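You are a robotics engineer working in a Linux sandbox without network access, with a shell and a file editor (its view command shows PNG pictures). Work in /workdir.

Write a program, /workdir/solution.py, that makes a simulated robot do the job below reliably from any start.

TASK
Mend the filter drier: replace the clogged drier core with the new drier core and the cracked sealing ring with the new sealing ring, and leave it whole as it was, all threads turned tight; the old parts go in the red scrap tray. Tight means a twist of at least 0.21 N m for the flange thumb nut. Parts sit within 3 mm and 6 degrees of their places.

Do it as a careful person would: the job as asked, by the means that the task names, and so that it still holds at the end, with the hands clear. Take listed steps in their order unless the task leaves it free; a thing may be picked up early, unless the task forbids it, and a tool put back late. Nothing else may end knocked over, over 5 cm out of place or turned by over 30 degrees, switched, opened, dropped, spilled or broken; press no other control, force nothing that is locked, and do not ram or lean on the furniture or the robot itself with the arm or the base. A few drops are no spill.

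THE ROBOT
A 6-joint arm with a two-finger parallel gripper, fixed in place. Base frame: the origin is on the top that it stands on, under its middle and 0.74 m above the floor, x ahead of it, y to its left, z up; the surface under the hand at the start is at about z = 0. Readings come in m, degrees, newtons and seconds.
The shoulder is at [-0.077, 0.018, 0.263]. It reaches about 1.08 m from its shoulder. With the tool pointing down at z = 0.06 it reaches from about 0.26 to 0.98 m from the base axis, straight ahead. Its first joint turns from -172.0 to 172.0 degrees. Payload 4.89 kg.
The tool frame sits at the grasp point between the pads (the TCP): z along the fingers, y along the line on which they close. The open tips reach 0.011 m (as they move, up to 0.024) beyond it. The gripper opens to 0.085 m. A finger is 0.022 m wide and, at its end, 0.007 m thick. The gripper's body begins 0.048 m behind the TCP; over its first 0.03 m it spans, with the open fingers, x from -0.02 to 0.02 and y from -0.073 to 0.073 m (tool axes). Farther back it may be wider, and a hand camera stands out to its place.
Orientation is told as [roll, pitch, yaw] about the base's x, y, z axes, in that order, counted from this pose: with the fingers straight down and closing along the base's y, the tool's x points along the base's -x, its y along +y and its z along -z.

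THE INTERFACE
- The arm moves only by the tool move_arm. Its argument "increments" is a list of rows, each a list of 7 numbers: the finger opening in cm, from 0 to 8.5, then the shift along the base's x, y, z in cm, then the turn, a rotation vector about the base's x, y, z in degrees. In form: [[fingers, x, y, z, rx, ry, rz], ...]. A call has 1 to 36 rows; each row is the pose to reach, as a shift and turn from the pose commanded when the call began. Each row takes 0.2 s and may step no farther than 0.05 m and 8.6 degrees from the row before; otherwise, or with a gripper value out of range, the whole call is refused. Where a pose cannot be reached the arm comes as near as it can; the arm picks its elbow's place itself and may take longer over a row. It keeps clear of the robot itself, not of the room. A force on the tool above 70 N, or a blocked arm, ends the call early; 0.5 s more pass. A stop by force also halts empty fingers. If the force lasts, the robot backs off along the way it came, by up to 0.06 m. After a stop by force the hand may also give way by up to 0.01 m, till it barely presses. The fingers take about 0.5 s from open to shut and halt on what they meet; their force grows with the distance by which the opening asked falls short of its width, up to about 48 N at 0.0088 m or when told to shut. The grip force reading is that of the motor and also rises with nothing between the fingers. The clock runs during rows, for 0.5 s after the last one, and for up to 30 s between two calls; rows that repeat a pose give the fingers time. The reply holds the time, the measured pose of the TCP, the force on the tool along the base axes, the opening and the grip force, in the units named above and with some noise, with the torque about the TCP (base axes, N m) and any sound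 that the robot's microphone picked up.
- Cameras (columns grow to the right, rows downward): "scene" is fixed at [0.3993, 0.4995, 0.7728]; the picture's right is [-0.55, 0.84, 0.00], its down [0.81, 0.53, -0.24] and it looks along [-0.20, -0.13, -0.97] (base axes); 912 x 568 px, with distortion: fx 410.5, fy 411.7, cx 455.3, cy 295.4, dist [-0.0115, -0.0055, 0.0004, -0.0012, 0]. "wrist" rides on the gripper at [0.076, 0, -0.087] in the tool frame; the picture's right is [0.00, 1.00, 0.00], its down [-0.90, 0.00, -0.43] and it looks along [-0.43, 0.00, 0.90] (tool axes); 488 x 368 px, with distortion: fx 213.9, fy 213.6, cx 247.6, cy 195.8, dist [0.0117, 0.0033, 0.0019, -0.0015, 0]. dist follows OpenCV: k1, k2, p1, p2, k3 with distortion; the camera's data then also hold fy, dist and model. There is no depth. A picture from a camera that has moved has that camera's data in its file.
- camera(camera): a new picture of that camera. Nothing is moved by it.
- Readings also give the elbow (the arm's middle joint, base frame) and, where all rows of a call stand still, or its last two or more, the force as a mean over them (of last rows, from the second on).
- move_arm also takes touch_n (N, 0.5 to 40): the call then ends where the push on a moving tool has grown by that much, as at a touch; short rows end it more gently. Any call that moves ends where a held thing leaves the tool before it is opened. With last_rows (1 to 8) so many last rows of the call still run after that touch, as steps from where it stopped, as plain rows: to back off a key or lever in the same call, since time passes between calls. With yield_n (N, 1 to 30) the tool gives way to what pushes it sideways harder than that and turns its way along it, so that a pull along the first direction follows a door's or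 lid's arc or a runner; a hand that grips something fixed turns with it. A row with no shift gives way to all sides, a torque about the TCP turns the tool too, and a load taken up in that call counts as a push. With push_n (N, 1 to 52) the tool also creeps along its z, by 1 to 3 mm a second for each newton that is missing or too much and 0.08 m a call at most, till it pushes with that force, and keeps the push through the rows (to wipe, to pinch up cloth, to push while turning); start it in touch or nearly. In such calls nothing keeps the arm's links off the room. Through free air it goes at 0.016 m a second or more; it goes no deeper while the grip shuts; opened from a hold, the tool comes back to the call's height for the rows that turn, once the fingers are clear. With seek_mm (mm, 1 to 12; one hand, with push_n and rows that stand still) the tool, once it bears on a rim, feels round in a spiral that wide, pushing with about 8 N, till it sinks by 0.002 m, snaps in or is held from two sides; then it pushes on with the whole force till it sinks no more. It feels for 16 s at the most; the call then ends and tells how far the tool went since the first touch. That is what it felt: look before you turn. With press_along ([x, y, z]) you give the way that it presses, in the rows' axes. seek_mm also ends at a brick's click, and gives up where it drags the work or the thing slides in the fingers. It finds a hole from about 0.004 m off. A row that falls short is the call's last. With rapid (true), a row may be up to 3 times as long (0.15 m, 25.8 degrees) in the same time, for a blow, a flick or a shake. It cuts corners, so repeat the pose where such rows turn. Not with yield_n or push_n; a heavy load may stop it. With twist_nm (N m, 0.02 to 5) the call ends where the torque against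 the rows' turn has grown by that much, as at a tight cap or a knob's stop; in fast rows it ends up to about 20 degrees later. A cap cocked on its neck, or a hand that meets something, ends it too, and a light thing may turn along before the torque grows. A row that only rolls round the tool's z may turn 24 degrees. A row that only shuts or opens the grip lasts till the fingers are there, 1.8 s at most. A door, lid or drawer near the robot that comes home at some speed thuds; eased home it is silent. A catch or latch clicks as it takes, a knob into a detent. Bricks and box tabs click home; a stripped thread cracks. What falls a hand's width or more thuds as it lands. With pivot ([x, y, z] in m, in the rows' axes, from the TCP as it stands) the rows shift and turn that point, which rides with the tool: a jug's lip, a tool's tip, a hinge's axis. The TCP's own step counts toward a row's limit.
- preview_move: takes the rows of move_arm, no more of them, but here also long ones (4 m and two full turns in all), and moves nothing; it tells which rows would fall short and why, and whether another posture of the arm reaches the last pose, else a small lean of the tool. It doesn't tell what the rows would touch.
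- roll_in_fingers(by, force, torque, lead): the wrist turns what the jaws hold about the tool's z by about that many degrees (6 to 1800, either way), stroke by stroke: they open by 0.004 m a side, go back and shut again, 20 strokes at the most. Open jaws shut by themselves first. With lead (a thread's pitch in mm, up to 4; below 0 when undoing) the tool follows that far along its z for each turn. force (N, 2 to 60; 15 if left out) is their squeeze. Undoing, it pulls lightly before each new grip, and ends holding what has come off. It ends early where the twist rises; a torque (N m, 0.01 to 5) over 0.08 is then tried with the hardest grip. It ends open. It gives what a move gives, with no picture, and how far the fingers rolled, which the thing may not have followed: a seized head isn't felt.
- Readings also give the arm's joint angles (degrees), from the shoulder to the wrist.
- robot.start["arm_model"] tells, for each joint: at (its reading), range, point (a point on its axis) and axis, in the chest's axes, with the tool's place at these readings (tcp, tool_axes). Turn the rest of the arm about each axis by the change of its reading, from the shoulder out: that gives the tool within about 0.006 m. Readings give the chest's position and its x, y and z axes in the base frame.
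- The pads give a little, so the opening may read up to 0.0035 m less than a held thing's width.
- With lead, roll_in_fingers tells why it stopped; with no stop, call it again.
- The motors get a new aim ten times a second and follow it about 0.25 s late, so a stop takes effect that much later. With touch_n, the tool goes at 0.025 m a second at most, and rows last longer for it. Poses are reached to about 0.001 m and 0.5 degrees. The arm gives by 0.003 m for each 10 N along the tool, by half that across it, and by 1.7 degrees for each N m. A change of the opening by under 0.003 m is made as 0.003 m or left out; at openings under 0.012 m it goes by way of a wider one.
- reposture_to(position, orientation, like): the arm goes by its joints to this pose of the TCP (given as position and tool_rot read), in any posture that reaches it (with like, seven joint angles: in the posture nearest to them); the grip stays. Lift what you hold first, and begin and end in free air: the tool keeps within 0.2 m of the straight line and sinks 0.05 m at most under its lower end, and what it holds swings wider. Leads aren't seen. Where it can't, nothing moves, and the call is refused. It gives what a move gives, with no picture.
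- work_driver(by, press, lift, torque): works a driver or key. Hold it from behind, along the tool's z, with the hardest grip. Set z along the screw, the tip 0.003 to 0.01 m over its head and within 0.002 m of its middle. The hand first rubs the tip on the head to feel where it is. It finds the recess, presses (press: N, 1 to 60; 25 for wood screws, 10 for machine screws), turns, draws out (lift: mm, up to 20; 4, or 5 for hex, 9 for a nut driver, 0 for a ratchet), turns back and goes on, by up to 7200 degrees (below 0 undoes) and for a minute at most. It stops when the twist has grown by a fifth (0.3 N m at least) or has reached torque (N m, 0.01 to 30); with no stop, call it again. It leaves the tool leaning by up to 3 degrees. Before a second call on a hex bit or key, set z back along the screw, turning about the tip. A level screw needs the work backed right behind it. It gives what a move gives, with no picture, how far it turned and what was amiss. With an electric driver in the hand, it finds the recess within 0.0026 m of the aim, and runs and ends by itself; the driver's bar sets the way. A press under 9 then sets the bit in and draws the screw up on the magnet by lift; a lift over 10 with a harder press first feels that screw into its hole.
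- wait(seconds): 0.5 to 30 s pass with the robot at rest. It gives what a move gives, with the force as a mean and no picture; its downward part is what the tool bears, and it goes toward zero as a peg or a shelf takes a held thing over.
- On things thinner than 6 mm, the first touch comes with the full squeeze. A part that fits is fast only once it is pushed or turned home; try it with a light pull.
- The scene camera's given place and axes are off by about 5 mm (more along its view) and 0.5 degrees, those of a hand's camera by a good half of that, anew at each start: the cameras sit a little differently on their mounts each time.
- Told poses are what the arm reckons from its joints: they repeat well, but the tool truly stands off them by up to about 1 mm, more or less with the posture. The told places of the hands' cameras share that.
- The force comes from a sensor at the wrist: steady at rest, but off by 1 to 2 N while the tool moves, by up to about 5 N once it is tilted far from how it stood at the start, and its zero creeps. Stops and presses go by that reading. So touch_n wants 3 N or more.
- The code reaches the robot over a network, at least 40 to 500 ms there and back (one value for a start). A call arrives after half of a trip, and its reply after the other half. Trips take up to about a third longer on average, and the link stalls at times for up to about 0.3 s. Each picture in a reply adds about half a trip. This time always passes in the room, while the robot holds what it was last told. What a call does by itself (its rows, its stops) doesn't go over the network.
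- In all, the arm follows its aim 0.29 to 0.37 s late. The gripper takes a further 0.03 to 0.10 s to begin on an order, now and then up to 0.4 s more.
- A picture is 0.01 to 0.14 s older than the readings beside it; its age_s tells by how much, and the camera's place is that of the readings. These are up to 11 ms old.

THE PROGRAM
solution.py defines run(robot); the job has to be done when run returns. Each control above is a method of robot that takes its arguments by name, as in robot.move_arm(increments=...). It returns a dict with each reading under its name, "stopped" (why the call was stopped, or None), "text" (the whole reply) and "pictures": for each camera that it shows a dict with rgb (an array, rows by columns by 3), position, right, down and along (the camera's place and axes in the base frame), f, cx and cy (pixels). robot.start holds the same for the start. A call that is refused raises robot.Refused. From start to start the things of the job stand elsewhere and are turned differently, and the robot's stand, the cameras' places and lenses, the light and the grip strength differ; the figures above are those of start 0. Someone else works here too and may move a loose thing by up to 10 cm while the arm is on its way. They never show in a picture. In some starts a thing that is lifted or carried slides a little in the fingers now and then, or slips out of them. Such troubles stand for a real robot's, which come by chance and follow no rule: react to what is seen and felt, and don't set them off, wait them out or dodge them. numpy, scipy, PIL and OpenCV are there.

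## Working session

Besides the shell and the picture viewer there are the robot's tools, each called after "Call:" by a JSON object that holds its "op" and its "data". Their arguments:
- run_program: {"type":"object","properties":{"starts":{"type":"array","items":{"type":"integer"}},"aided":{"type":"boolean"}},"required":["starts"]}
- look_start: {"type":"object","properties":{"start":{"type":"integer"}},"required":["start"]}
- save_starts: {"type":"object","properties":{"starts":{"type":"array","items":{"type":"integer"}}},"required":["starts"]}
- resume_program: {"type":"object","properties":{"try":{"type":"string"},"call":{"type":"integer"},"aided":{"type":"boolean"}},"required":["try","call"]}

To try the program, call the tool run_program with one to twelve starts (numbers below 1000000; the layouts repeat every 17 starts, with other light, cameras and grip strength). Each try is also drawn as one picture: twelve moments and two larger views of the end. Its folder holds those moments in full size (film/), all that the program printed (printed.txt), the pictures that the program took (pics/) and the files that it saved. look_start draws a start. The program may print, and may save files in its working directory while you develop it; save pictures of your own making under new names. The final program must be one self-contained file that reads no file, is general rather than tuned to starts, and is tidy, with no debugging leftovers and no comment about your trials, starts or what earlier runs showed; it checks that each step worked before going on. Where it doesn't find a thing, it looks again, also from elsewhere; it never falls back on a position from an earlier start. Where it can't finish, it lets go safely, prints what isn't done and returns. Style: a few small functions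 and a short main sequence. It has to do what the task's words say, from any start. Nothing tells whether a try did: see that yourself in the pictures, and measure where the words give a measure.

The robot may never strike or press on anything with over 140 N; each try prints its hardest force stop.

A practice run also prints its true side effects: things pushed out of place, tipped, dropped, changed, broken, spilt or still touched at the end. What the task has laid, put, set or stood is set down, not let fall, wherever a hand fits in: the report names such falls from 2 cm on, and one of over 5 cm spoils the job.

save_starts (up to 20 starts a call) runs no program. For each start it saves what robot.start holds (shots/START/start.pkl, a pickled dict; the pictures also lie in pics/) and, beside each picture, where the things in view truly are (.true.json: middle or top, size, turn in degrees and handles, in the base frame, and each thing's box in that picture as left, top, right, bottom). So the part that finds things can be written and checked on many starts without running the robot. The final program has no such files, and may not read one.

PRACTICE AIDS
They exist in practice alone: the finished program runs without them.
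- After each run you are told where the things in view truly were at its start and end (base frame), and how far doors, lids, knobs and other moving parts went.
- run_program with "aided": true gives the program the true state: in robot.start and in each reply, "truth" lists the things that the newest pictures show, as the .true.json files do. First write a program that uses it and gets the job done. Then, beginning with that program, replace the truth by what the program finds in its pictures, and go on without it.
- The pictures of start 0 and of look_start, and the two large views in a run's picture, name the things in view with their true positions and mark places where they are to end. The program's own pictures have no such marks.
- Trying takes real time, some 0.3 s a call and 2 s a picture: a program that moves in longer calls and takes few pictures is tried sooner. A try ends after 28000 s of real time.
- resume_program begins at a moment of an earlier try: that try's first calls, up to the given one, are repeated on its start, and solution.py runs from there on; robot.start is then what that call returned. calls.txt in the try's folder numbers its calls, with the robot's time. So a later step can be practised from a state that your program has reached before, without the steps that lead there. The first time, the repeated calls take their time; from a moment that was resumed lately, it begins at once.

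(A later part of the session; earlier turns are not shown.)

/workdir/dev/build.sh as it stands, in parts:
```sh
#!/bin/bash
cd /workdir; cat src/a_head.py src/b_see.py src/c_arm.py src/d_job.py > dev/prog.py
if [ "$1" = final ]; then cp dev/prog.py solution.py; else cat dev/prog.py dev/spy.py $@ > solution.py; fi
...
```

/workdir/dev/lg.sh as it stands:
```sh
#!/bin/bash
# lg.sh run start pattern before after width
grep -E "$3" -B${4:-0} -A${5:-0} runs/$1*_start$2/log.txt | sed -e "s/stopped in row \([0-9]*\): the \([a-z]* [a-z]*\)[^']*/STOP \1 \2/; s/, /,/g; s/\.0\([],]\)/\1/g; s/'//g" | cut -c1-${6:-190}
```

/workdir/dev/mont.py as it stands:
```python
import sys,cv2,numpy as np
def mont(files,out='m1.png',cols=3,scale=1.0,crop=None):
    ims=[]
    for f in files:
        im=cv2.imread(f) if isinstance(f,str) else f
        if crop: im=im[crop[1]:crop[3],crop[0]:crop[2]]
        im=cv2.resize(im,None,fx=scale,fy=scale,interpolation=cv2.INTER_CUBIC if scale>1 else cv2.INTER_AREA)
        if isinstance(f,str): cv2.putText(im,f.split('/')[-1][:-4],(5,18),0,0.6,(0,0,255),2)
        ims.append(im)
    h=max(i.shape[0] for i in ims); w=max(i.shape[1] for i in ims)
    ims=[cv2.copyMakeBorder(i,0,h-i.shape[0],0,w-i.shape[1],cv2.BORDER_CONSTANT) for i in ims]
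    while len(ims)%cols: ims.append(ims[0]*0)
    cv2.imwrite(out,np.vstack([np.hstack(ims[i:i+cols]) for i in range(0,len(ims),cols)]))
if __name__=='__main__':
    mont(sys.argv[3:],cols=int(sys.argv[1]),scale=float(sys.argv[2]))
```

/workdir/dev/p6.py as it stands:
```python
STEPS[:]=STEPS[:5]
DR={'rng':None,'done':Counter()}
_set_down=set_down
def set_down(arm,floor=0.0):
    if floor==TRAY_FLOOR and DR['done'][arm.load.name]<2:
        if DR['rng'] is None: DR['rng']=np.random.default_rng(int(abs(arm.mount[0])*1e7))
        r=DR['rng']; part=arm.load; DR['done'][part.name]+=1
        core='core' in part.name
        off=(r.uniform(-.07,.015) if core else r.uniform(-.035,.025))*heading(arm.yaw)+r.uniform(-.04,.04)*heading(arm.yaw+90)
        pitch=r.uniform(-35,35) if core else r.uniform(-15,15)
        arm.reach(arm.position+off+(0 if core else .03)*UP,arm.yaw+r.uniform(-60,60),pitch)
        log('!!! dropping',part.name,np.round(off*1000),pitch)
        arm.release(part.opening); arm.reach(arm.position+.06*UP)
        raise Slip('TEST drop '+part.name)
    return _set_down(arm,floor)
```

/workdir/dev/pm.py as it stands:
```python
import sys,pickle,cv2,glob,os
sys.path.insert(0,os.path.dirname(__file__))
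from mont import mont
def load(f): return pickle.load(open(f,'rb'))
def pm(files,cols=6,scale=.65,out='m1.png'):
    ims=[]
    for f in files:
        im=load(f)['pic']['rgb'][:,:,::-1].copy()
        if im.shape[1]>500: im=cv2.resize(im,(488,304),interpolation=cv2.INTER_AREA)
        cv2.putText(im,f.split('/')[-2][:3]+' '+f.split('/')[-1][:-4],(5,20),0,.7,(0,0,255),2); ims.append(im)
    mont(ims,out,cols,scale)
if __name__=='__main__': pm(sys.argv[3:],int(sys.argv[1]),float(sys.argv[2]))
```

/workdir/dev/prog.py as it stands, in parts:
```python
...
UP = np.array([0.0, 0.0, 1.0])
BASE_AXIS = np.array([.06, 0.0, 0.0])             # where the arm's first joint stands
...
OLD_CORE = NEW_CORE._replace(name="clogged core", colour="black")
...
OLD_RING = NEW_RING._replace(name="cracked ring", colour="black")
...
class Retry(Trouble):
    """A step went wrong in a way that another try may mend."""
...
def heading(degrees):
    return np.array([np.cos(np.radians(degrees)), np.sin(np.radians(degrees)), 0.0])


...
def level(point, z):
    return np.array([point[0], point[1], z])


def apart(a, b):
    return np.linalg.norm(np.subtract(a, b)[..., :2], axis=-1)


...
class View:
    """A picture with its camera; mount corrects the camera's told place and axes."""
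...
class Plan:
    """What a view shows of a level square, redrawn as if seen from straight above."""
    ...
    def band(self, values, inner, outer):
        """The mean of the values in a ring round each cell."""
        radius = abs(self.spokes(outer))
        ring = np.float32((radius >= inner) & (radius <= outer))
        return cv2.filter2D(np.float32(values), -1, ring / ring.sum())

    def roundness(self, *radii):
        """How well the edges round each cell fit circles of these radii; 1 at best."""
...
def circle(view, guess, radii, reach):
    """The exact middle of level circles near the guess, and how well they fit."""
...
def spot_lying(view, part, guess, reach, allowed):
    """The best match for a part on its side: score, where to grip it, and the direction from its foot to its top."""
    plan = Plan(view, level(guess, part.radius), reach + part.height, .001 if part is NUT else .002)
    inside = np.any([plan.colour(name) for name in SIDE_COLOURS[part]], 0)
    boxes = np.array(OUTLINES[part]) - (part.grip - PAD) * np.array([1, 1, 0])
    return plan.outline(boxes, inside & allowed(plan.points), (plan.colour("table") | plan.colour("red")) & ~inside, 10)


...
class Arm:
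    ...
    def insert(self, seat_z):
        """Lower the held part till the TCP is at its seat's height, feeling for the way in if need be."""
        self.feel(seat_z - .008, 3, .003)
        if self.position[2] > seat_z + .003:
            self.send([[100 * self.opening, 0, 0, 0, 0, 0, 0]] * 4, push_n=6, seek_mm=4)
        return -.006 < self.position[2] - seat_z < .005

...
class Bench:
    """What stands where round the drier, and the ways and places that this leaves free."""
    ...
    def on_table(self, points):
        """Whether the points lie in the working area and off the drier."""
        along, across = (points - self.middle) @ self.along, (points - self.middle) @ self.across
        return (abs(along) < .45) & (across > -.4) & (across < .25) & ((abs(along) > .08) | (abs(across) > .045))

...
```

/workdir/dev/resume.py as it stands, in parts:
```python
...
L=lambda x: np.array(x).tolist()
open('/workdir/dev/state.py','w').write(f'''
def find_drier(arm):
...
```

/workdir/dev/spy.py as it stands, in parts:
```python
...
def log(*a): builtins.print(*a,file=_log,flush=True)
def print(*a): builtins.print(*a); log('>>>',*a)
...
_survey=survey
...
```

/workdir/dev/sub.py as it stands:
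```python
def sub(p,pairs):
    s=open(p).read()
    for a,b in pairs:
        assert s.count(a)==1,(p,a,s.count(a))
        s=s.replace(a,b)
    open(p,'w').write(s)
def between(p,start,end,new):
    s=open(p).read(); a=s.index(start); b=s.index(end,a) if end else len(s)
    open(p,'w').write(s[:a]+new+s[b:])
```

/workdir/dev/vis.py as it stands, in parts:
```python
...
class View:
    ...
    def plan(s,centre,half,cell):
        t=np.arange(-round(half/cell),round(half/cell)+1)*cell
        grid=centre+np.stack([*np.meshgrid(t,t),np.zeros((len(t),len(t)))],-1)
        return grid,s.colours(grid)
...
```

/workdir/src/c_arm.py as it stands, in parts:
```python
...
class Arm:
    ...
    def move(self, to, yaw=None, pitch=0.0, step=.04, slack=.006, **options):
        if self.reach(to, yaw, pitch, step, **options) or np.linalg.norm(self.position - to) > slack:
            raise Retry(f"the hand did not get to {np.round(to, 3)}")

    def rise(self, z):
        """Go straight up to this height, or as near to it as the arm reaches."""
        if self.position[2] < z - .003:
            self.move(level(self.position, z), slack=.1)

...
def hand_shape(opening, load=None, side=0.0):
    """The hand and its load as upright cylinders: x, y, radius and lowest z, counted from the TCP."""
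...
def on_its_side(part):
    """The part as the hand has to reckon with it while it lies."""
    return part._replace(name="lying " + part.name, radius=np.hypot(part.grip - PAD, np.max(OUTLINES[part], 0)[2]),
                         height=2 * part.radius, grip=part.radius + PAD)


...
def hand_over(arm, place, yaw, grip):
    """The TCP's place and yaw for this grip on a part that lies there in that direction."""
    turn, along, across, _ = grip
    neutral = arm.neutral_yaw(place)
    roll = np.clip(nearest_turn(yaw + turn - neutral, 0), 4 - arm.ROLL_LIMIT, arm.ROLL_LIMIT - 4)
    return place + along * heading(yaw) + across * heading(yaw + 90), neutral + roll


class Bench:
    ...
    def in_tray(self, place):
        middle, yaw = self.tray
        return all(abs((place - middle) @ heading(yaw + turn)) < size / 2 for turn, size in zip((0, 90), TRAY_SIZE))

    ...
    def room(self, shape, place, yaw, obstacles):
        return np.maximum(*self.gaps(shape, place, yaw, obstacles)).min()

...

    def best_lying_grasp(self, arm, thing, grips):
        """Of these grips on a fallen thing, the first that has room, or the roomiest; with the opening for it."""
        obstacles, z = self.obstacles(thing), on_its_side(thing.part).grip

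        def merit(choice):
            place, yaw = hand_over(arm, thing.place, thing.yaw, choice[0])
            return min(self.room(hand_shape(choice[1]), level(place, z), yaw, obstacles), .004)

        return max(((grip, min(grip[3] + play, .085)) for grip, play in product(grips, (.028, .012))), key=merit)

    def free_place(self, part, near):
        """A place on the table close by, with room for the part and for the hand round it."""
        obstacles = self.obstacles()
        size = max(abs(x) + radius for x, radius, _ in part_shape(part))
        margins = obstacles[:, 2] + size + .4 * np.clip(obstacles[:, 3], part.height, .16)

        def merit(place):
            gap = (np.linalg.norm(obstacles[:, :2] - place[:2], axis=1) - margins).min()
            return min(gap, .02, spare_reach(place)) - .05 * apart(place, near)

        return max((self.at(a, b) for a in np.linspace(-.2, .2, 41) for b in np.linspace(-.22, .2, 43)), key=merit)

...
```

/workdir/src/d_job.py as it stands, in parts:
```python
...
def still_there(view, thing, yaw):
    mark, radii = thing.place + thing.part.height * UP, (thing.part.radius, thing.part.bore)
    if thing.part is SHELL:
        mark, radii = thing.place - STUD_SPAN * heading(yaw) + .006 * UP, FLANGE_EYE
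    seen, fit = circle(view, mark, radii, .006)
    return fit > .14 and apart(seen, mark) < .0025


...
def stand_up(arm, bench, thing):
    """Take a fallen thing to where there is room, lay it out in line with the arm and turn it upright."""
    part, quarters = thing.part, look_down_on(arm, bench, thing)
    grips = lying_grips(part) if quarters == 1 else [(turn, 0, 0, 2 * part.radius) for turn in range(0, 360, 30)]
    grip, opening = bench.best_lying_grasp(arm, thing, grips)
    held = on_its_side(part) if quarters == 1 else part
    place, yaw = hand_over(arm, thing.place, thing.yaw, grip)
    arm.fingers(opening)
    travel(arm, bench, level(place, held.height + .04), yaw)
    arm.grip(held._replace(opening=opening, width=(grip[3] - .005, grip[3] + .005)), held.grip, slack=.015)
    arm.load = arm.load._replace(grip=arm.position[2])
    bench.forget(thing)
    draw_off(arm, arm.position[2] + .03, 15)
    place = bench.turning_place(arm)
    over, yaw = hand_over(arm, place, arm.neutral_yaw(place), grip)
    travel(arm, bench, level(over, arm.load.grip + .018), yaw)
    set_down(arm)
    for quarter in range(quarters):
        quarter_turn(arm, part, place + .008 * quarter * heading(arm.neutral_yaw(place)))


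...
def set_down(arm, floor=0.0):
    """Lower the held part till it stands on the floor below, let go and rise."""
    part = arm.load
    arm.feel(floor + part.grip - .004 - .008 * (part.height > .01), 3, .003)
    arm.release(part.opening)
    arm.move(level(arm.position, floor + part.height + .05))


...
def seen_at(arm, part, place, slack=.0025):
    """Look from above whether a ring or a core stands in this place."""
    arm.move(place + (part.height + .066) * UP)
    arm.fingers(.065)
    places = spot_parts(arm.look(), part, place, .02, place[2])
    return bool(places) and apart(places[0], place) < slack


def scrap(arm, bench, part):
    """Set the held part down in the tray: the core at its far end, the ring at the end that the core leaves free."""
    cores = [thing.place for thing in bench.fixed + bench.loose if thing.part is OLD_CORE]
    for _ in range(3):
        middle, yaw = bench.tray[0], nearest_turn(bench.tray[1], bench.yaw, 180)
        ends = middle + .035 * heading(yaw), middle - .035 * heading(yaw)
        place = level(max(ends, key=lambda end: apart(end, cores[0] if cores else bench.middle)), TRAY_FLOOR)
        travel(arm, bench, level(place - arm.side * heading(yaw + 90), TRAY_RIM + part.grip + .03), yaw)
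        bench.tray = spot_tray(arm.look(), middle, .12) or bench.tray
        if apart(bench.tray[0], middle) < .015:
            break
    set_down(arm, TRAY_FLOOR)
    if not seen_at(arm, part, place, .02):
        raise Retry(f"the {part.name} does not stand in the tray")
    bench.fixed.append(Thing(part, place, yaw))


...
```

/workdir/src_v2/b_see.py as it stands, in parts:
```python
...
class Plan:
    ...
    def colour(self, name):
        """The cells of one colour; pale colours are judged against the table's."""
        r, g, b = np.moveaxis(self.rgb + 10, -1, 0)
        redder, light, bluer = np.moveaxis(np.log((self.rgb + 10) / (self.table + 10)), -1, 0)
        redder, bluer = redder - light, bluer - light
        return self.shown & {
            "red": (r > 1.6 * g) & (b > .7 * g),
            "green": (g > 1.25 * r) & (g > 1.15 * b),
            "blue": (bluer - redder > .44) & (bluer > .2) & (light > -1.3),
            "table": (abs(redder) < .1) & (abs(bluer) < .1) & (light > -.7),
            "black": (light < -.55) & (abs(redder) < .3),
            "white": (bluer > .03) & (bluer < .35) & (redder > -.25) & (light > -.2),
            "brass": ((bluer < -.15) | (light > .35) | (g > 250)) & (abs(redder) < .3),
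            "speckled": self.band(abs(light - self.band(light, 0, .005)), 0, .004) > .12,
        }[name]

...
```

```bash
cd /workdir && python3 - <<'E'
import glob,re
for f in sorted(glob.glob('runs/0*/log.txt')):
    L=open(f).read().split('\n')
    for i,l in enumerate(L):
        if l.startswith('>>>') and 'slipped' in l and not any('!!!' in x for x in L[max(0,i-3):i]):
            g=lambda x:(re.match(r'\d+ (\S+) t\d+ (\[[^]]*\])',x) or [0,'','']) 
            a,b=g(L[i-2]),g(L[i-1]); r=re.search(r'row (\d+)',L[i-1])
            print(f[5:-8].replace('_start',' '),l[22:-9],'|',b[1][-45:],a[2].replace(' ',''),b[2].replace(' ',''),r and r[1])
E
```

```text
024 36 thumb nut | take_nut_off/park/travel/move [220.1,645.4,99.8] [220.1,645.2,158.2] 2
024 39 thumb nut | take_nut_off/park/travel/move [169.8,646.3,99.5] [169.8,645.9,158.7] 2
025 202 shell | fit_shell/travel/move [628.3,203.8,213.8] [528.9,305.1,213.9] 5
025 22 thumb nut | take_nut_off/move [170.2,534.0,98.6] [169.2,490.2,98.4] 2
025 42 cracked ring | scrap_ring/scrap/travel/move [219.4,540.2,105.7] [218.4,762.7,104.4] 6
032 205 thumb nut | take_nut_off/park/travel/move [219.6,639.5,104.6] [280.4,669.3,105.3] 12
033 206 thumb nut | take_nut_off/move [219.8,646.1,99.1] [220.1,689.6,98.6] 2
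033 208 cracked ring | scrap_ring/move [615.1,-219.7,57.9] [614.9,-219.9,101.7] 10
033 214 shell | fit_shell/travel/rise/move [120.6,-578.6,81.4] [120.5,-579.0,212.4] 4
035 219 shell | fit_shell/travel/move [543.7,2.2,214.0] [524.7,156.1,213.9] 5
035 220 cracked ring | scrap_ring/move [280.0,-589.5,57.7] [280.1,-589.2,104.2] 10
035 220 cracked ring | scrap_ring/scrap/set_down/feel  [279.4,-810.3,36.0] 20
035 228 shell | shell/take/pick_up/stand_up/quarter_turn/move [416.3,-407.9,56.3] [414.6,-406.2,87.4] 1
035 228 lying shell | fit_shell/take/pick_up/stand_up/draw_off/feel [382.7,-385.9,50.9] [382.5,-385.3,78.7] 6
035 232 new core | fit_core/travel/rise/move [381.1,-362.7,56.2] [380.6,-363.3,186.3] 4
035 232 thumb nut | fit_nut/travel/rise/move [831.0,-232.6,26.2] [831.0,-232.9,105.4] 2
035 234 cracked ring | scrap_ring/scrap/travel/move [280.2,-589.4,105.3] [280.0,-811.0,105.0] 6
035 234 shell | fit_shell/travel/rise/move [120.3,-429.8,82.2] [120.3,-429.7,212.8] 4
035 234 thumb nut | fit_nut/travel/rise/move [311.2,-698.7,28.2] [310.4,-698.6,112.8] 3
041 104 thumb nut | fit_nut/start_nut/travel/rise/move [160.4,460.2,27.5] [160.3,460.0,120.4] 3
041 104 thumb nut | fit_nut/start_nut/travel/move [496.7,394.5,120.1] [248.1,480.9,120.2] 8
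041 310 shell | take_shell_off/move [615.7,-218.4,150.0] [615.9,-218.9,214.9] 4
045 500 thumb nut | take_nut_off/feel [654.7,-258.4,84.6] [654.6,-258.2,97.5] 8
045 503 clogged core | _core/take/pick_up/stand_up/quarter_turn/move [353.6,-401.3,28.4] [353.5,-401.5,61.7] 1
045 506 clogged core | _core/take/pick_up/stand_up/quarter_turn/move [148.8,-620.2,57.9] [148.7,-619.3,59.3] 1
045 506 cracked ring | scrap_ring/scrap/set_down  [138.5,-654.3,118.7] 2
```

```bash
cd /workdir && python3 - <<'E'
import sys,glob,pickle,numpy as np,cv2
sys.path.insert(0,'dev')
import prog as P
from mont import mont
ims=[]
for st,lo in ((500,0),(501,0),(502,0),(504,0),(505,0),(507,0)):
    fs=sorted(glob.glob(f'runs/045_start{st}/p*.pkl'))
    sv=[f for f in fs if 'survey' in f][-5:]
    cl=[f for f in fs if 'closer' in f][-1:]
    for f in sv+cl:
        d=pickle.load(open(f,'rb')); v=P.View(d['pic'],d['mount'])
        t=[a for a in d['truth'] if 'tray' in a['name']]
        if not t: ims.append(np.zeros((241,241,3),np.uint8)); continue
        pl=P.Plan(v,P.level(t[0]['centre'],.018),.12,.001)
        im=np.uint8(pl.rgb)[:,:,::-1].copy(); cv2.putText(im,f'{st} '+f.split('/')[-1][1:8],(3,14),0,.5,(255,0,0),1); ims.append(im)
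mont(ims,'/tmp/m.png',6,1)
E
```

```text
(no output)
```

View /tmp/m.png

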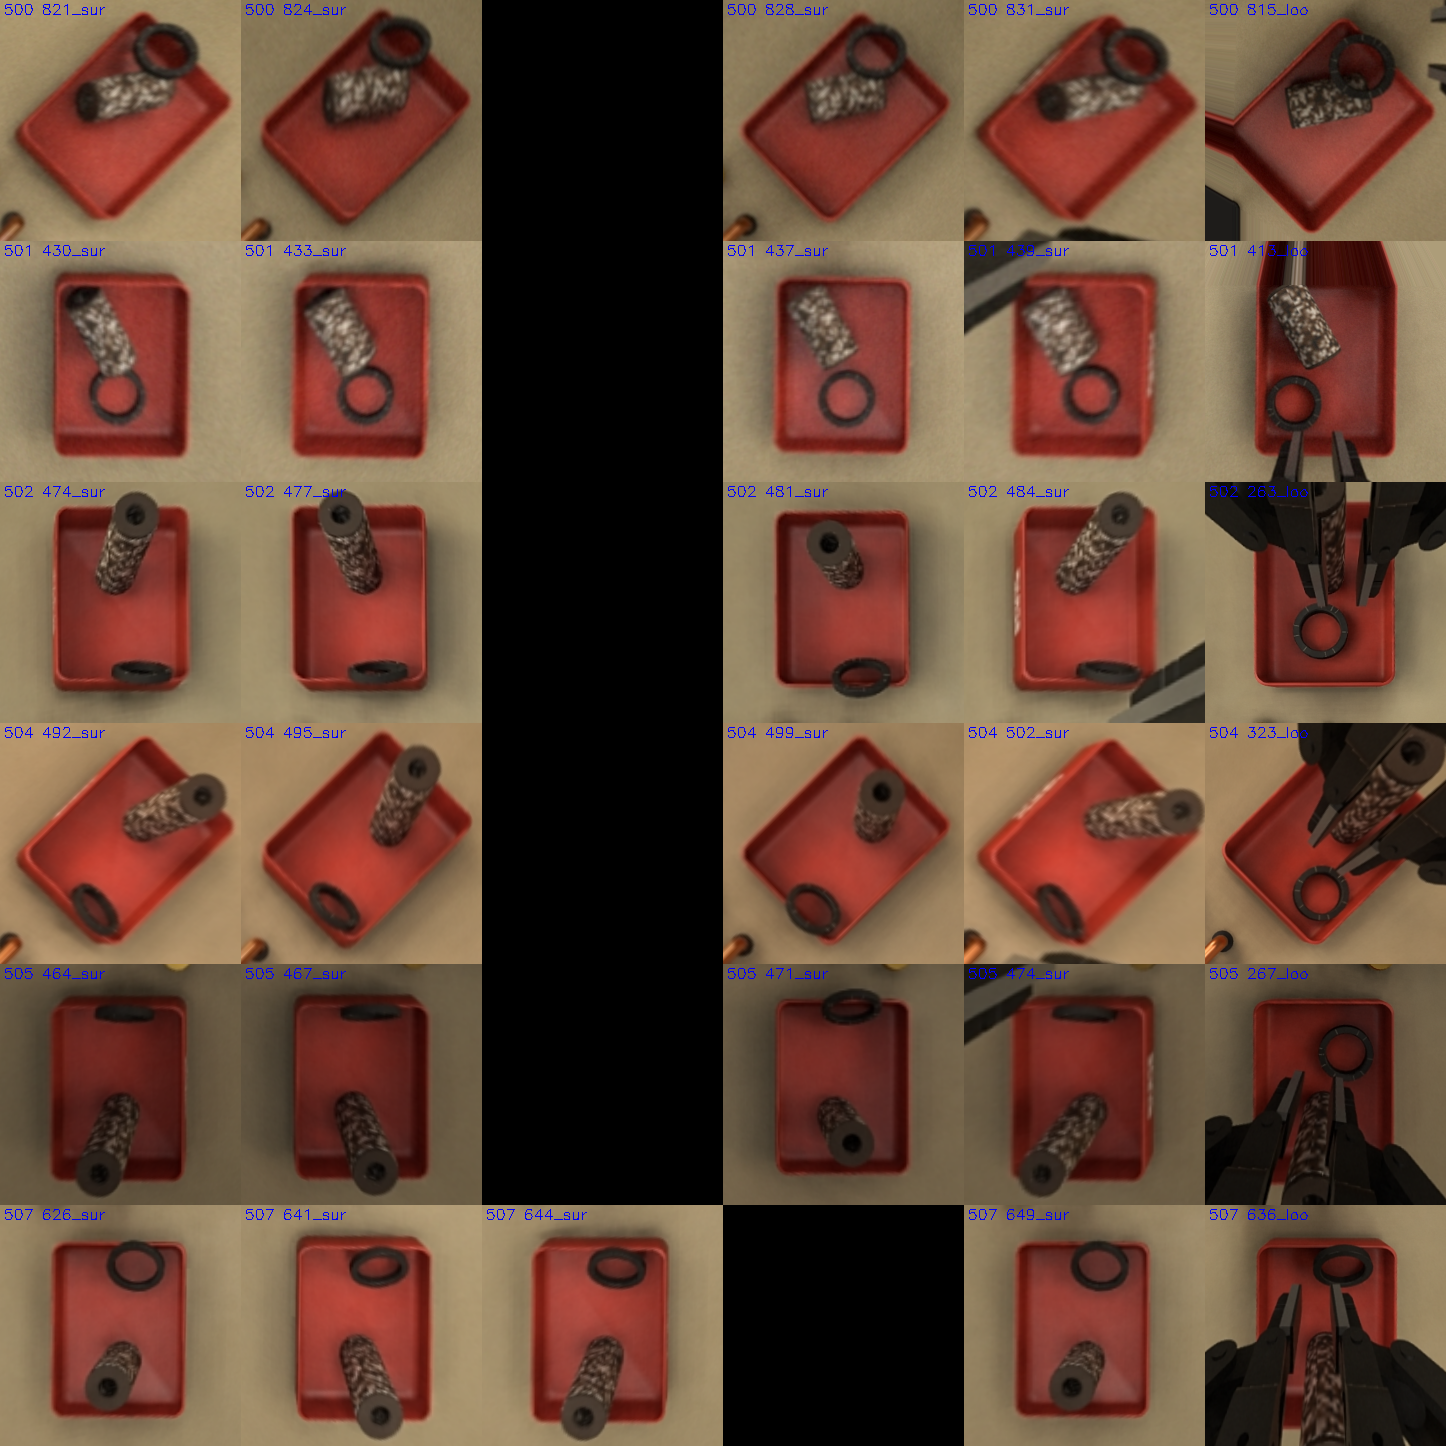

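```bash
cd /workdir && cat > dev/t_lie.py <<'E'
import sys,glob,pickle,numpy as np,cv2
sys.path.insert(0,'dev')
import prog as P
from mont import mont
from collections import defaultdict
rows=defaultdict(list); ims=[]
for f in sorted(glob.glob('runs/0[34]*/p*_survey.pkl')):
    d=pickle.load(open(f,'rb'))
    t=[a for a in (d.get('truth') or []) if 'clogged' in a['name'] and 'centre' in a and 30<a['tilt']<150]
    if not t: continue
    key=(f.split('/')[1],tuple(np.round(t[0]['centre'],2)))
    if len(rows[key])>=5: continue
    rows[key].append((f,t[0]['centre']))
pickle.dump(dict(rows),open('/tmp/lie.pk','wb'))
for key,L in rows.items():
    out=[]
    for f,c in L:
        d=pickle.load(open(f,'rb')); v=P.View(d['pic'],d['mount'])
        s,pl,yaw=P.spot_lying(v,P.OLD_CORE,np.array(c),.03,lambda p:np.ones(p.shape[:2],bool))
        out.append('%.2f'%s)
    print(key[0],np.array(key[1]),*out)
E
python3 dev/t_lie.py
```

```text
032_start205 [0.39 0.67 0.02] 1.05 1.68 1.40 1.56 1.61
034_start222 [0.22 0.61 0.08] 1.20 1.21 1.25 1.17 1.10
034_start228 [ 0.77 -0.37  0.02] 1.54 1.48 1.42 1.44 1.42
035_start228 [ 0.61 -0.41  0.02] 1.13 1.50 1.48 1.51 1.34
035_start231 [ 0.28 -0.9   0.04] 1.49 1.43 1.00 1.34 1.33
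045_start500 [ 0.8  -0.43  0.02] 1.03 1.01 1.00 1.10 1.00
045_start501 [0.2  0.76 0.02] 1.14 1.15 1.16 1.15 1.04
045_start501 [0.2  0.77 0.02] 1.13 1.16 1.11 1.17 0.99
045_start502 [ 0.31 -0.9   0.02] 1.52 1.47 1.14 1.54 1.43
045_start503 [ 0.3  -0.88  0.02] 1.22 1.38 1.07 1.55 1.12
045_start503 [ 0.34 -0.38  0.02] 1.27 1.60 1.71 1.48 1.06
045_start503 [ 0.32 -0.79  0.04] 1.26 1.25 1.42 1.34 1.04
045_start504 [ 0.8  -0.42  0.02] 1.32 1.31 1.17 1.42 1.03
045_start504 [ 0.81 -0.46  0.04] 1.27 1.40 1.00 1.34 1.18
045_start505 [0.17 0.76 0.02] 1.42 1.48 1.38 1.50 1.28
045_start506 [ 0.33 -0.84  0.05] 1.07 1.06
045_start506 [ 0.31 -0.81  0.02] 1.47 1.24 1.30 1.29 1.07
045_start506 [ 0.31 -0.82  0.02] 1.25 1.40 1.24 1.36 1.06
045_start506 [ 0.36 -0.37  0.02] 1.21 1.42 1.52 1.28 1.03
045_start506 [ 0.14 -0.69  0.02] 1.17 1.54 1.59 1.57 1.35
045_start506 [ 0.08 -0.72  0.02] 1.05 1.47 1.03 1.21 1.41
045_start507 [0.19 0.72 0.02] 1.55 1.56 1.51 1.59 1.30
045_start507 [0.2  0.73 0.04] 1.46 1.39 1.43 1.47 1.27
```

```bash
cd /workdir && cat > dev/t_lie2.py <<'E'
import sys,glob,pickle,numpy as np,cv2
sys.path.insert(0,'dev')
import prog as P
from scipy import ndimage
from multiprocessing import Pool
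rows=pickle.load(open('/tmp/lie.pk','rb'))
_c=P.Plan.colour
def mk(size,thr):
    def colour(self,name):
        if name!='speckled': return _c(self,name)
        redder, light, bluer = np.moveaxis(np.log((self.rgb + 10) / (self.table + 10)), -1, 0)
        redder, bluer = redder - light, bluer - light
        n=int(size/self.cell)|1
        return self.shown&(ndimage.minimum_filter(ndimage.morphological_gradient(light,n),n)>thr)&(abs(redder)<.35)&(abs(bluer)<.25)
    return colour
def job(a):
    size,thr=a; P.Plan.colour=mk(size,thr); best=[];false=[];err=[]
    for key,L in rows.items():
        S=[];F=[]
        st=pickle.load(open(sorted(glob.glob(f'runs/{key[0]}/state*.pk'))[0],'rb')); b=P.Bench(st['middle'],st['yaw'])
        for f,c in L:
            d=pickle.load(open(f,'rb')); v=P.View(d['pic'],d['mount'])
            s,pl,yaw=P.spot_lying(v,P.OLD_CORE,np.array(c),.03,lambda p:np.ones(p.shape[:2],bool)); S.append((s,P.apart(pl,c)))
            if len(F)<2: F.append(P.spot_lying(v,P.OLD_CORE,b.middle,.45,lambda p:b.on_table(p)&(P.apart(p,c)>.07))[0])
        best.append(max(S)[0]); err.append(max(S)[1]); false.append(max(F))
    return a,np.round(best,2).tolist(),np.round(sorted(false)[-6:],2).tolist(),np.round(np.array(err)*1000).astype(int).tolist()
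for r in Pool(6).map(job,[(.01,.15),(.01,.22),(.014,.2),(.014,.28),(.014,.36)]): print(r[0],'\n ',' '.join('%.2f'%x for x in r[1]),'\n  false',' '.join('%.2f'%x for x in r[2]),'err',*r[3])
E
nproc; timeout 560 python3 dev/t_lie2.py
```

```text
2
(0.01, 0.15) 
  1.58 1.30 1.72 1.53 1.57 1.73 1.69 1.76 1.71 1.74 1.64 1.59 1.72 1.56 1.72 1.51 1.80 1.85 1.83 1.83 1.64 1.75 1.60 
  false 1.46 1.47 1.47 1.48 1.49 1.53 err 13 57 6 8 41 8 16 0 6 3 2 8 5 4 4 16 2 5 12 6 4 4 8
(0.01, 0.22) 
  1.70 1.28 1.72 1.55 1.58 1.71 1.69 1.75 1.70 1.76 1.76 1.58 1.74 1.58 1.71 1.46 1.80 1.85 1.83 1.83 1.65 1.75 1.61 
  false 1.32 1.33 1.33 1.33 1.34 1.35 err 8 57 6 4 41 24 11 0 25 3 3 6 5 4 2 16 2 5 11 6 1 2 9
(0.014, 0.2) 
  1.61 1.37 1.73 1.51 1.58 1.72 1.69 1.76 1.71 1.75 1.65 1.60 1.73 1.57 1.72 1.53 1.80 1.85 1.83 1.83 1.64 1.75 1.60 
  false 1.72 1.73 1.74 1.74 1.75 1.78 err 23 44 6 12 41 24 16 0 6 3 6 15 5 4 2 27 2 5 11 6 4 4 8
(0.014, 0.28) 
  1.72 1.41 1.72 1.56 1.58 1.71 1.68 1.75 1.71 1.74 1.73 1.59 1.73 1.58 1.71 1.48 1.79 1.85 1.83 1.83 1.65 1.74 1.61 
  false 1.57 1.59 1.60 1.62 1.63 1.71 err 8 28 6 4 41 9 3 0 6 6 6 15 5 4 2 26 2 5 11 6 2 4 6
(0.014, 0.36) 
  1.73 1.40 1.71 1.59 1.60 1.69 1.68 1.74 1.71 1.74 1.86 1.60 1.75 1.58 1.70 1.45 1.77 1.83 1.81 1.83 1.63 1.73 1.60 
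  false 1.39 1.39 1.39 1.42 1.45 1.54 err 8 28 6 4 41 8 4 0 6 7 4 10 5 43 3 23 2 5 11 6 2 4 7
```

```bash
cd /workdir && sed -i 's/\[(.01,.15),(.01,.22),(.014,.2),(.014,.28),(.014,.36)\]/[(.01,.27),(.01,.33)]/' dev/t_lie2.py && timeout 560 python3 dev/t_lie2.py
```

```text
(0.01, 0.27) 
  1.72 1.28 1.72 1.58 1.59 1.65 1.68 1.75 1.70 1.75 1.82 1.59 1.75 1.59 1.71 1.45 1.79 1.84 1.82 1.83 1.64 1.75 1.58 
  false 1.26 1.26 1.26 1.27 1.28 1.30 err 2 50 6 4 41 3 4 0 25 6 3 7 5 4 2 16 2 5 11 6 2 4 6
(0.01, 0.33) 
  1.73 1.28 1.71 1.59 1.60 1.60 1.68 1.70 1.70 1.74 1.85 1.60 1.75 1.60 1.71 1.36 1.77 1.84 1.78 1.82 1.62 1.74 1.56 
  false 1.18 1.18 1.19 1.20 1.21 1.21 err 1 51 6 3 41 4 2 1 24 6 4 10 5 42 3 16 2 4 11 6 1 4 6
```

```bash
cd /workdir && dev/lg.sh 045 503 "was not gripped" 5 6 230; echo; dev/lg.sh 045 503 "did not get" 7 1 260; echo; dev/lg.sh 045 502 "did not get" 3 0 260; grep -o "tray \[.*\] [0-9]*" runs/045_start503/log.txt | uniq | tr '\n' ';' | cut -c1-900
```

```text
251 scrap_core/take/pick_up/stand_up/fingers t727 [322.6,-872.7,181.8] -80 F [0,0,0] Tz -0.01 w85.2 f0  
252 scrap_core/take/pick_up/stand_up/travel/move t728 [323,-813.5,182.4] -70 F [0,0,-1] Tz -0.01 w85.2 f0  
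253 scrap_core/take/pick_up/stand_up/travel/move t733 [322.9,-812.4,76.5] -70 F [1,0,0] Tz 0.0 w85.2 f0 [(core,[-19,5,-41],114)] 
254 scrap_core/take/pick_up/stand_up/grip/feel t736 [322.9,-812.6,35.1] -70 F [1,0,0] Tz 0.02 w85.2 f0 [(core,[-19,5,1],114)] 
255 scrap_core/take/pick_up/stand_up/grip/fingers t737 [322.5,-813,34.7] -70 F [1,0,0] Tz 0.02 w2.9 f34  
>>> Trying again: the lying clogged core was not gripped.
256 let_go/release/fingers t739 [322.5,-812.8,34.6] -70 F [0,0,-1] Tz -0.02 w10.8 f0  
257 let_go/rise/move t740 [323.4,-812.6,200.4] -70 F [1,0,-1] Tz -0.01 w10.8 f0  
258 let_go/fingers t742 [323.4,-812.7,200.2] -70 F [1,0,-1] Tz -0.01 w60.5 f0  
259 survey/survey/travel/move t744 [249.6,-590.1,330.1] 0 F [0,0,-1] Tz -0.02 w60.5 f0  
260 SHOT survey/survey
   seen [(thumb nut,[221,-722,0],),(thumb nut,[219,-461,0],),(shell,[123,-582,0],),(new core,[459,-489,0],),(clogged core,[273,-798,4],),(new ring,[413,-335,0],)] tray [ 274. -864.    0.] 110 missing []

269 scrap_core/take/pick_up/grip/fingers t763 [271.7,-795.1,59.8] -90 F [1,0,0] Tz -0.01 w36.8 f38 [(core,[0,0,-18],180)] 
270 scrap_core/scrap/travel/rise/move t764 [271.7,-794.6,116.1] -90 F [0,0,-2] Tz -0.02 w36.8 f39 [(core,[-1,0,-18],180)] 
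271 scrap_core/scrap/travel/move t766 [284.6,-895.8,115.4] -70 F [0,0,-2] Tz -0.01 w36.8 f38 [(core,[0,0,-18],179)] 
272 SHOT scrap_core/scrap
273 scrap_core/scrap/set_down/set_down/feel t771 [285.3,-897.1,59.7] -70 F [1,-1,1] Tz 0.01 w36.8 f38 [(core,[0,1,-18],180)] [STOP 22 force on]
274 scrap_core/scrap/set_down/set_down/release/fingers t772 [285.3,-897.1,59.7] -70 F [1,0,0] Tz -0.01 w60.5 f0 [(core,[0,1,-18],180)] 
275 scrap_core/scrap/set_down/set_down/move t773 [285,-896,93.9] -70 F [1,0,0] Tz -0.03 w60.5 f0 [(core,[1,1,-52],180)] [out of reach,approached as far as the arm can: row 2 (row 2: joint 3 at its end (1 is at ]
>>> Trying again: the hand did not get to [ 0.285 -0.897  0.129].
276 let_go/release/fingers t774 [285,-895.9,94.1] -70 F [1,0,-1] Tz -0.04 w60.5 f0 [(core,[1,0,-52],180)] 

144 scrap_core/take/pick_up/stand_up/fingers t506 [276.9,-880.2,222.5] -66 F [0,0,0] Tz 0.02 w85.3 f0  
145 scrap_core/take/pick_up/stand_up/travel/move t507 [279.8,-881.7,219.6] -58 F [0,0,0] Tz 0.02 w85.3 f0  [out of reach,approached as far as the arm can: row 2 (row 2: joint 3 at its end (1 is at ]
146 scrap_core/take/pick_up/stand_up/travel/move t511 [291,-890,157.6] -33 F [0,0,0] Tz 0.02 w85.3 f0  [out of reach,approached as far as the arm can: row 14 (row 14: joint 3 at its end (1 is a]
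>>> Trying again: the hand did not get to [ 0.306 -0.908  0.077].
tray [ 282. -852.    0.] 90;tray [ 281. -855.    0.] 90;tray [ 282. -853.    0.] 90;tray [ 280. -852.    0.] 90;tray [ 284. -853.    0.] 90;tray [ 285. -854.    0.] 90;tray [ 284. -855.    0.] 90;tray [ 287. -850.    0.] 90;tray [ 274. -864.    0.] 110;tray [ 271. -857.    0.] 110;tray [ 271. -858.    0.] 110;tray [ 272. -858.    0.] 110;tray [ 270. -857.    0.] 110;
```

```bash
cd /workdir && python3 - <<'E'
import sys,glob,pickle,numpy as np,cv2
sys.path.insert(0,'dev')
import prog as P
from pm import pm
fl=[]
for f in sorted(glob.glob('runs/0[34]*/p*_pick_up.pkl')):
    d=pickle.load(open(f,'rb'))
    if 'scrap_ring' not in d['tag'] or not d['truth']: continue
    t=[a for a in d['truth'] if 'cracked' in a['name'] and 'centre' in a]
    if not t: continue
    v=P.View(d['pic'],d['mount']); mark=np.array(t[0]['centre'])+.004*P.UP
    s,fit=P.circle(v,mark,(.0275,.021),.006)
    print(f[5:-12],np.round(mark,3),t[0]['tilt'],'fit %.2f off %.1f'%(fit,1000*P.apart(s,mark)),'tcp %.1f'%(1000*P.apart(d['pos'],mark))); fl.append(f)
pm([f for f in fl if '045' in f][:12],4,.7,'/tmp/m.png')
for f in sorted(glob.glob('runs/04[45]*/p*_seen_at.pkl')):
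    d=pickle.load(open(f,'rb'))
    if 'scrap' not in d['tag']: continue
    part=P.OLD_RING if 'ring' in d['tag'] else P.OLD_CORE
    v=P.View(d['pic'],d['mount']); plan=P.Plan(v,P.level(d['pos'],.004+part.height),.02+part.radius,.001)
    sc=plan.roundness(part.radius,part.bore)*plan.band(plan.colour(part.colour),part.bore+.001,part.radius-.001)
    print(part.name[-4:],'%.2f'%(sc*(plan.offset<.02)).max(),end='; ')
E
```

```text
045_start501/p386 [0.253 0.853 0.012] 0 fit 0.23 off 0.8 tcp 23.2
045_start501/p416 [0.189 0.847 0.012] 0 fit 0.22 off 0.9 tcp 24.3
045_start502/p266 [ 0.274 -0.82   0.012] 0 fit 0.26 off 0.5 tcp 23.6
045_start503/p329 [ 0.287 -0.806  0.012] 0 fit 0.22 off 1.0 tcp 23.9
045_start503/p349 [ 0.267 -0.825  0.012] 0 fit 0.23 off 1.3 tcp 24.3
045_start504/p290 [ 0.804 -0.355  0.012] 0 fit 0.24 off 2.5 tcp 24.0
045_start504/p302 [ 0.804 -0.355  0.012] 0 fit 0.25 off 1.2 tcp 24.3
045_start504/p314 [ 0.804 -0.355  0.012] 0 fit 0.25 off 1.3 tcp 24.4
045_start504/p326 [ 0.804 -0.355  0.012] 0 fit 0.25 off 1.1 tcp 24.3
045_start505/p258 [0.195 0.772 0.012] 0 fit 0.24 off 0.6 tcp 47.2
045_start505/p270 [0.195 0.772 0.012] 0 fit 0.23 off 0.3 tcp 23.6
045_start506/p418 [ 0.127 -0.67   0.012] 0 fit 0.22 off 1.0 tcp 23.7
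045_start506/p438 [ 0.11  -0.706  0.012] 0 fit 0.21 off 1.0 tcp 24.1
045_start506/p451 [ 0.11  -0.706  0.012] 0 fit 0.19 off 0.7 tcp 23.3
045_start507/p421 [0.126 0.723 0.027] 146 fit 0.15 off 4.4 tcp 22.5
core 0.35; ring 0.39; core 0.33; ring 0.47; core 0.36; ring 0.43; ring 0.38; core 0.34; core 0.37; ring 0.42; core 0.38; core 0.34; core 0.35; ring 0.37; core 0.36; 
```

View /tmp/m.png

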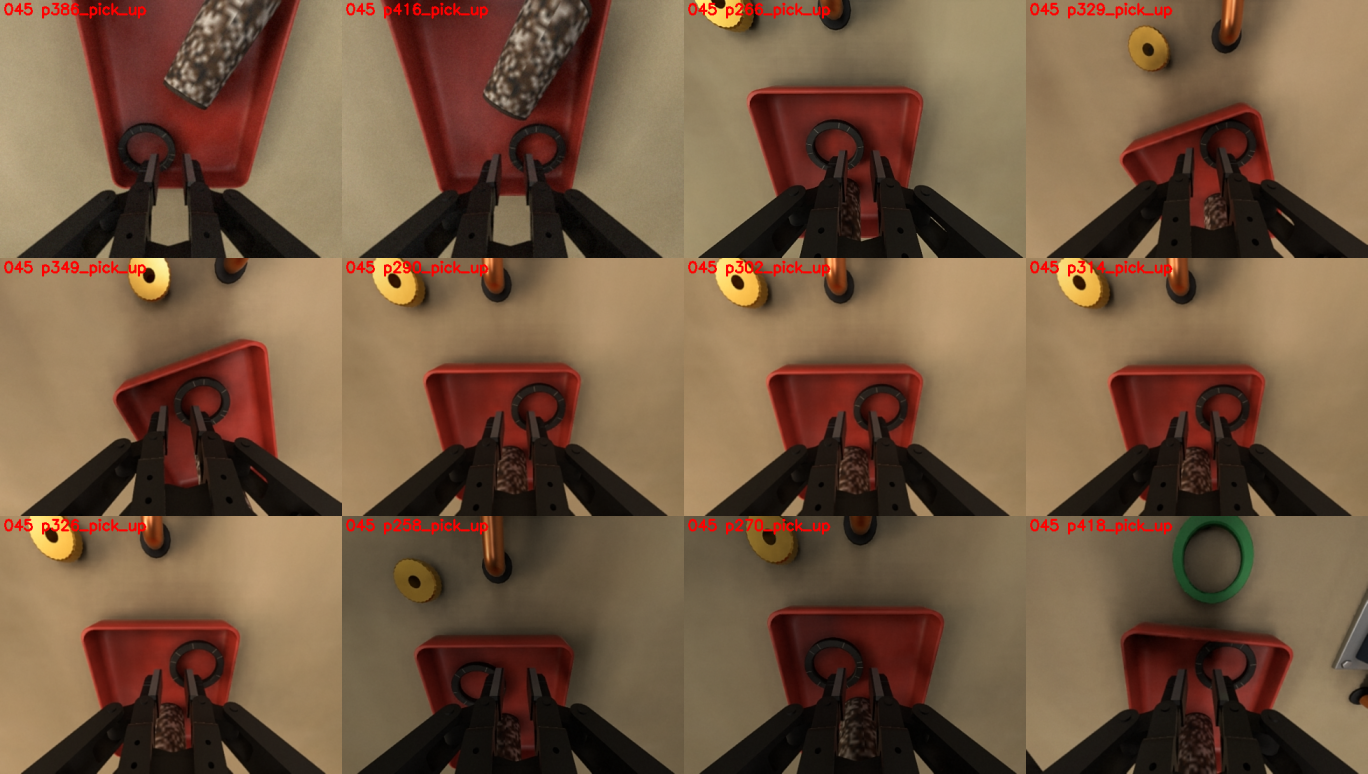

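```bash
cd /workdir && python3 - <<'E'
import sys; sys.path.insert(0,'dev')
from sub import *
sub('src/b_see.py',[('''        redder, bluer = redder - light, bluer - light
''','''        redder, bluer = redder - light, bluer - light
        window = int(.01 / self.cell) | 1
        contrast = ndimage.minimum_filter(ndimage.morphological_gradient(light, window), window)
'''),('''self.band(abs(light - self.band(light, 0, .005)), 0, .004) > .12,''','''(contrast > .28) & (abs(redder) < .35) & (abs(bluer) < .25),''')])
between('src/c_arm.py','    def best_lying_grasp','    def free_place','''    def best_lying_grasp(self, arm, thing, grips):
        """Of these grips on a fallen thing, the first with room to shut, or the roomiest: room, grip and opening."""
        obstacles, z = self.obstacles(thing), on_its_side(thing.part).grip
        choices = []
        for grip, play in product(grips, (.028, .012)):
            place, yaw = hand_over(arm, thing.place, thing.yaw, grip)
            opening = min(grip[3] + play, .085)
            sweep = np.vstack([hand_shape(width) for width in np.linspace(0, opening, 4)])
            choices.append((min(self.room(sweep, level(place, z), yaw, obstacles), .004), grip, opening))
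        return max(choices, key=lambda choice: choice[0])

''')
sub('src/d_job.py',[('''    grip, opening = bench.best_lying_grasp(arm, thing, grips)
''','''    room, grip, opening = bench.best_lying_grasp(arm, thing, grips)
    if room < 0 and bench.in_tray(thing.place):
        raise Retry(f"the tray's wall is too close to the {part.name}")
'''),
('''    return fit > .14 and apart(seen, mark) < .0025
''','''    return fit > .14 and apart(seen, mark) < (.004 if thing.part in (OLD_CORE, OLD_RING) else .0025)
'''),
('''    arm.move(level(arm.position, floor + part.height + .05))
''','''    arm.rise(floor + part.height + .05)
'''),
('''        ends = middle + .035 * heading(yaw), middle - .035 * heading(yaw)
''','''        far = np.clip(arm.REACH + .005 - apart(middle, BASE_AXIS), .015, .035)
        ends = middle + far * heading(yaw), middle - min(.07 - far, .038) * heading(yaw)
'''),
('''    arm.move(place + (part.height + .066) * UP)
''','''    arm.move(place + (part.height + .066) * UP, slack=.03)
''')])
E
python3 - <<'E'
import sys; sys.path.insert(0,'/workdir/dev')
from sub import *
sub('/workdir/dev/p6.py',[("r.uniform(-.035,.025))*heading(arm.yaw)+r.uniform(-.04,.04)","r.uniform(-.008,.015))*heading(arm.yaw)+r.uniform(-.025,.025)"),("r.uniform(-.07,.015)","r.uniform(-.08,.0)"),("r.uniform(-15,15)","r.uniform(-5,5)"),("r.uniform(-60,60)","r.uniform(-30,30)")])
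E
dev/build.sh dev/p6.py
```

```text
1139 dev/prog.py
```

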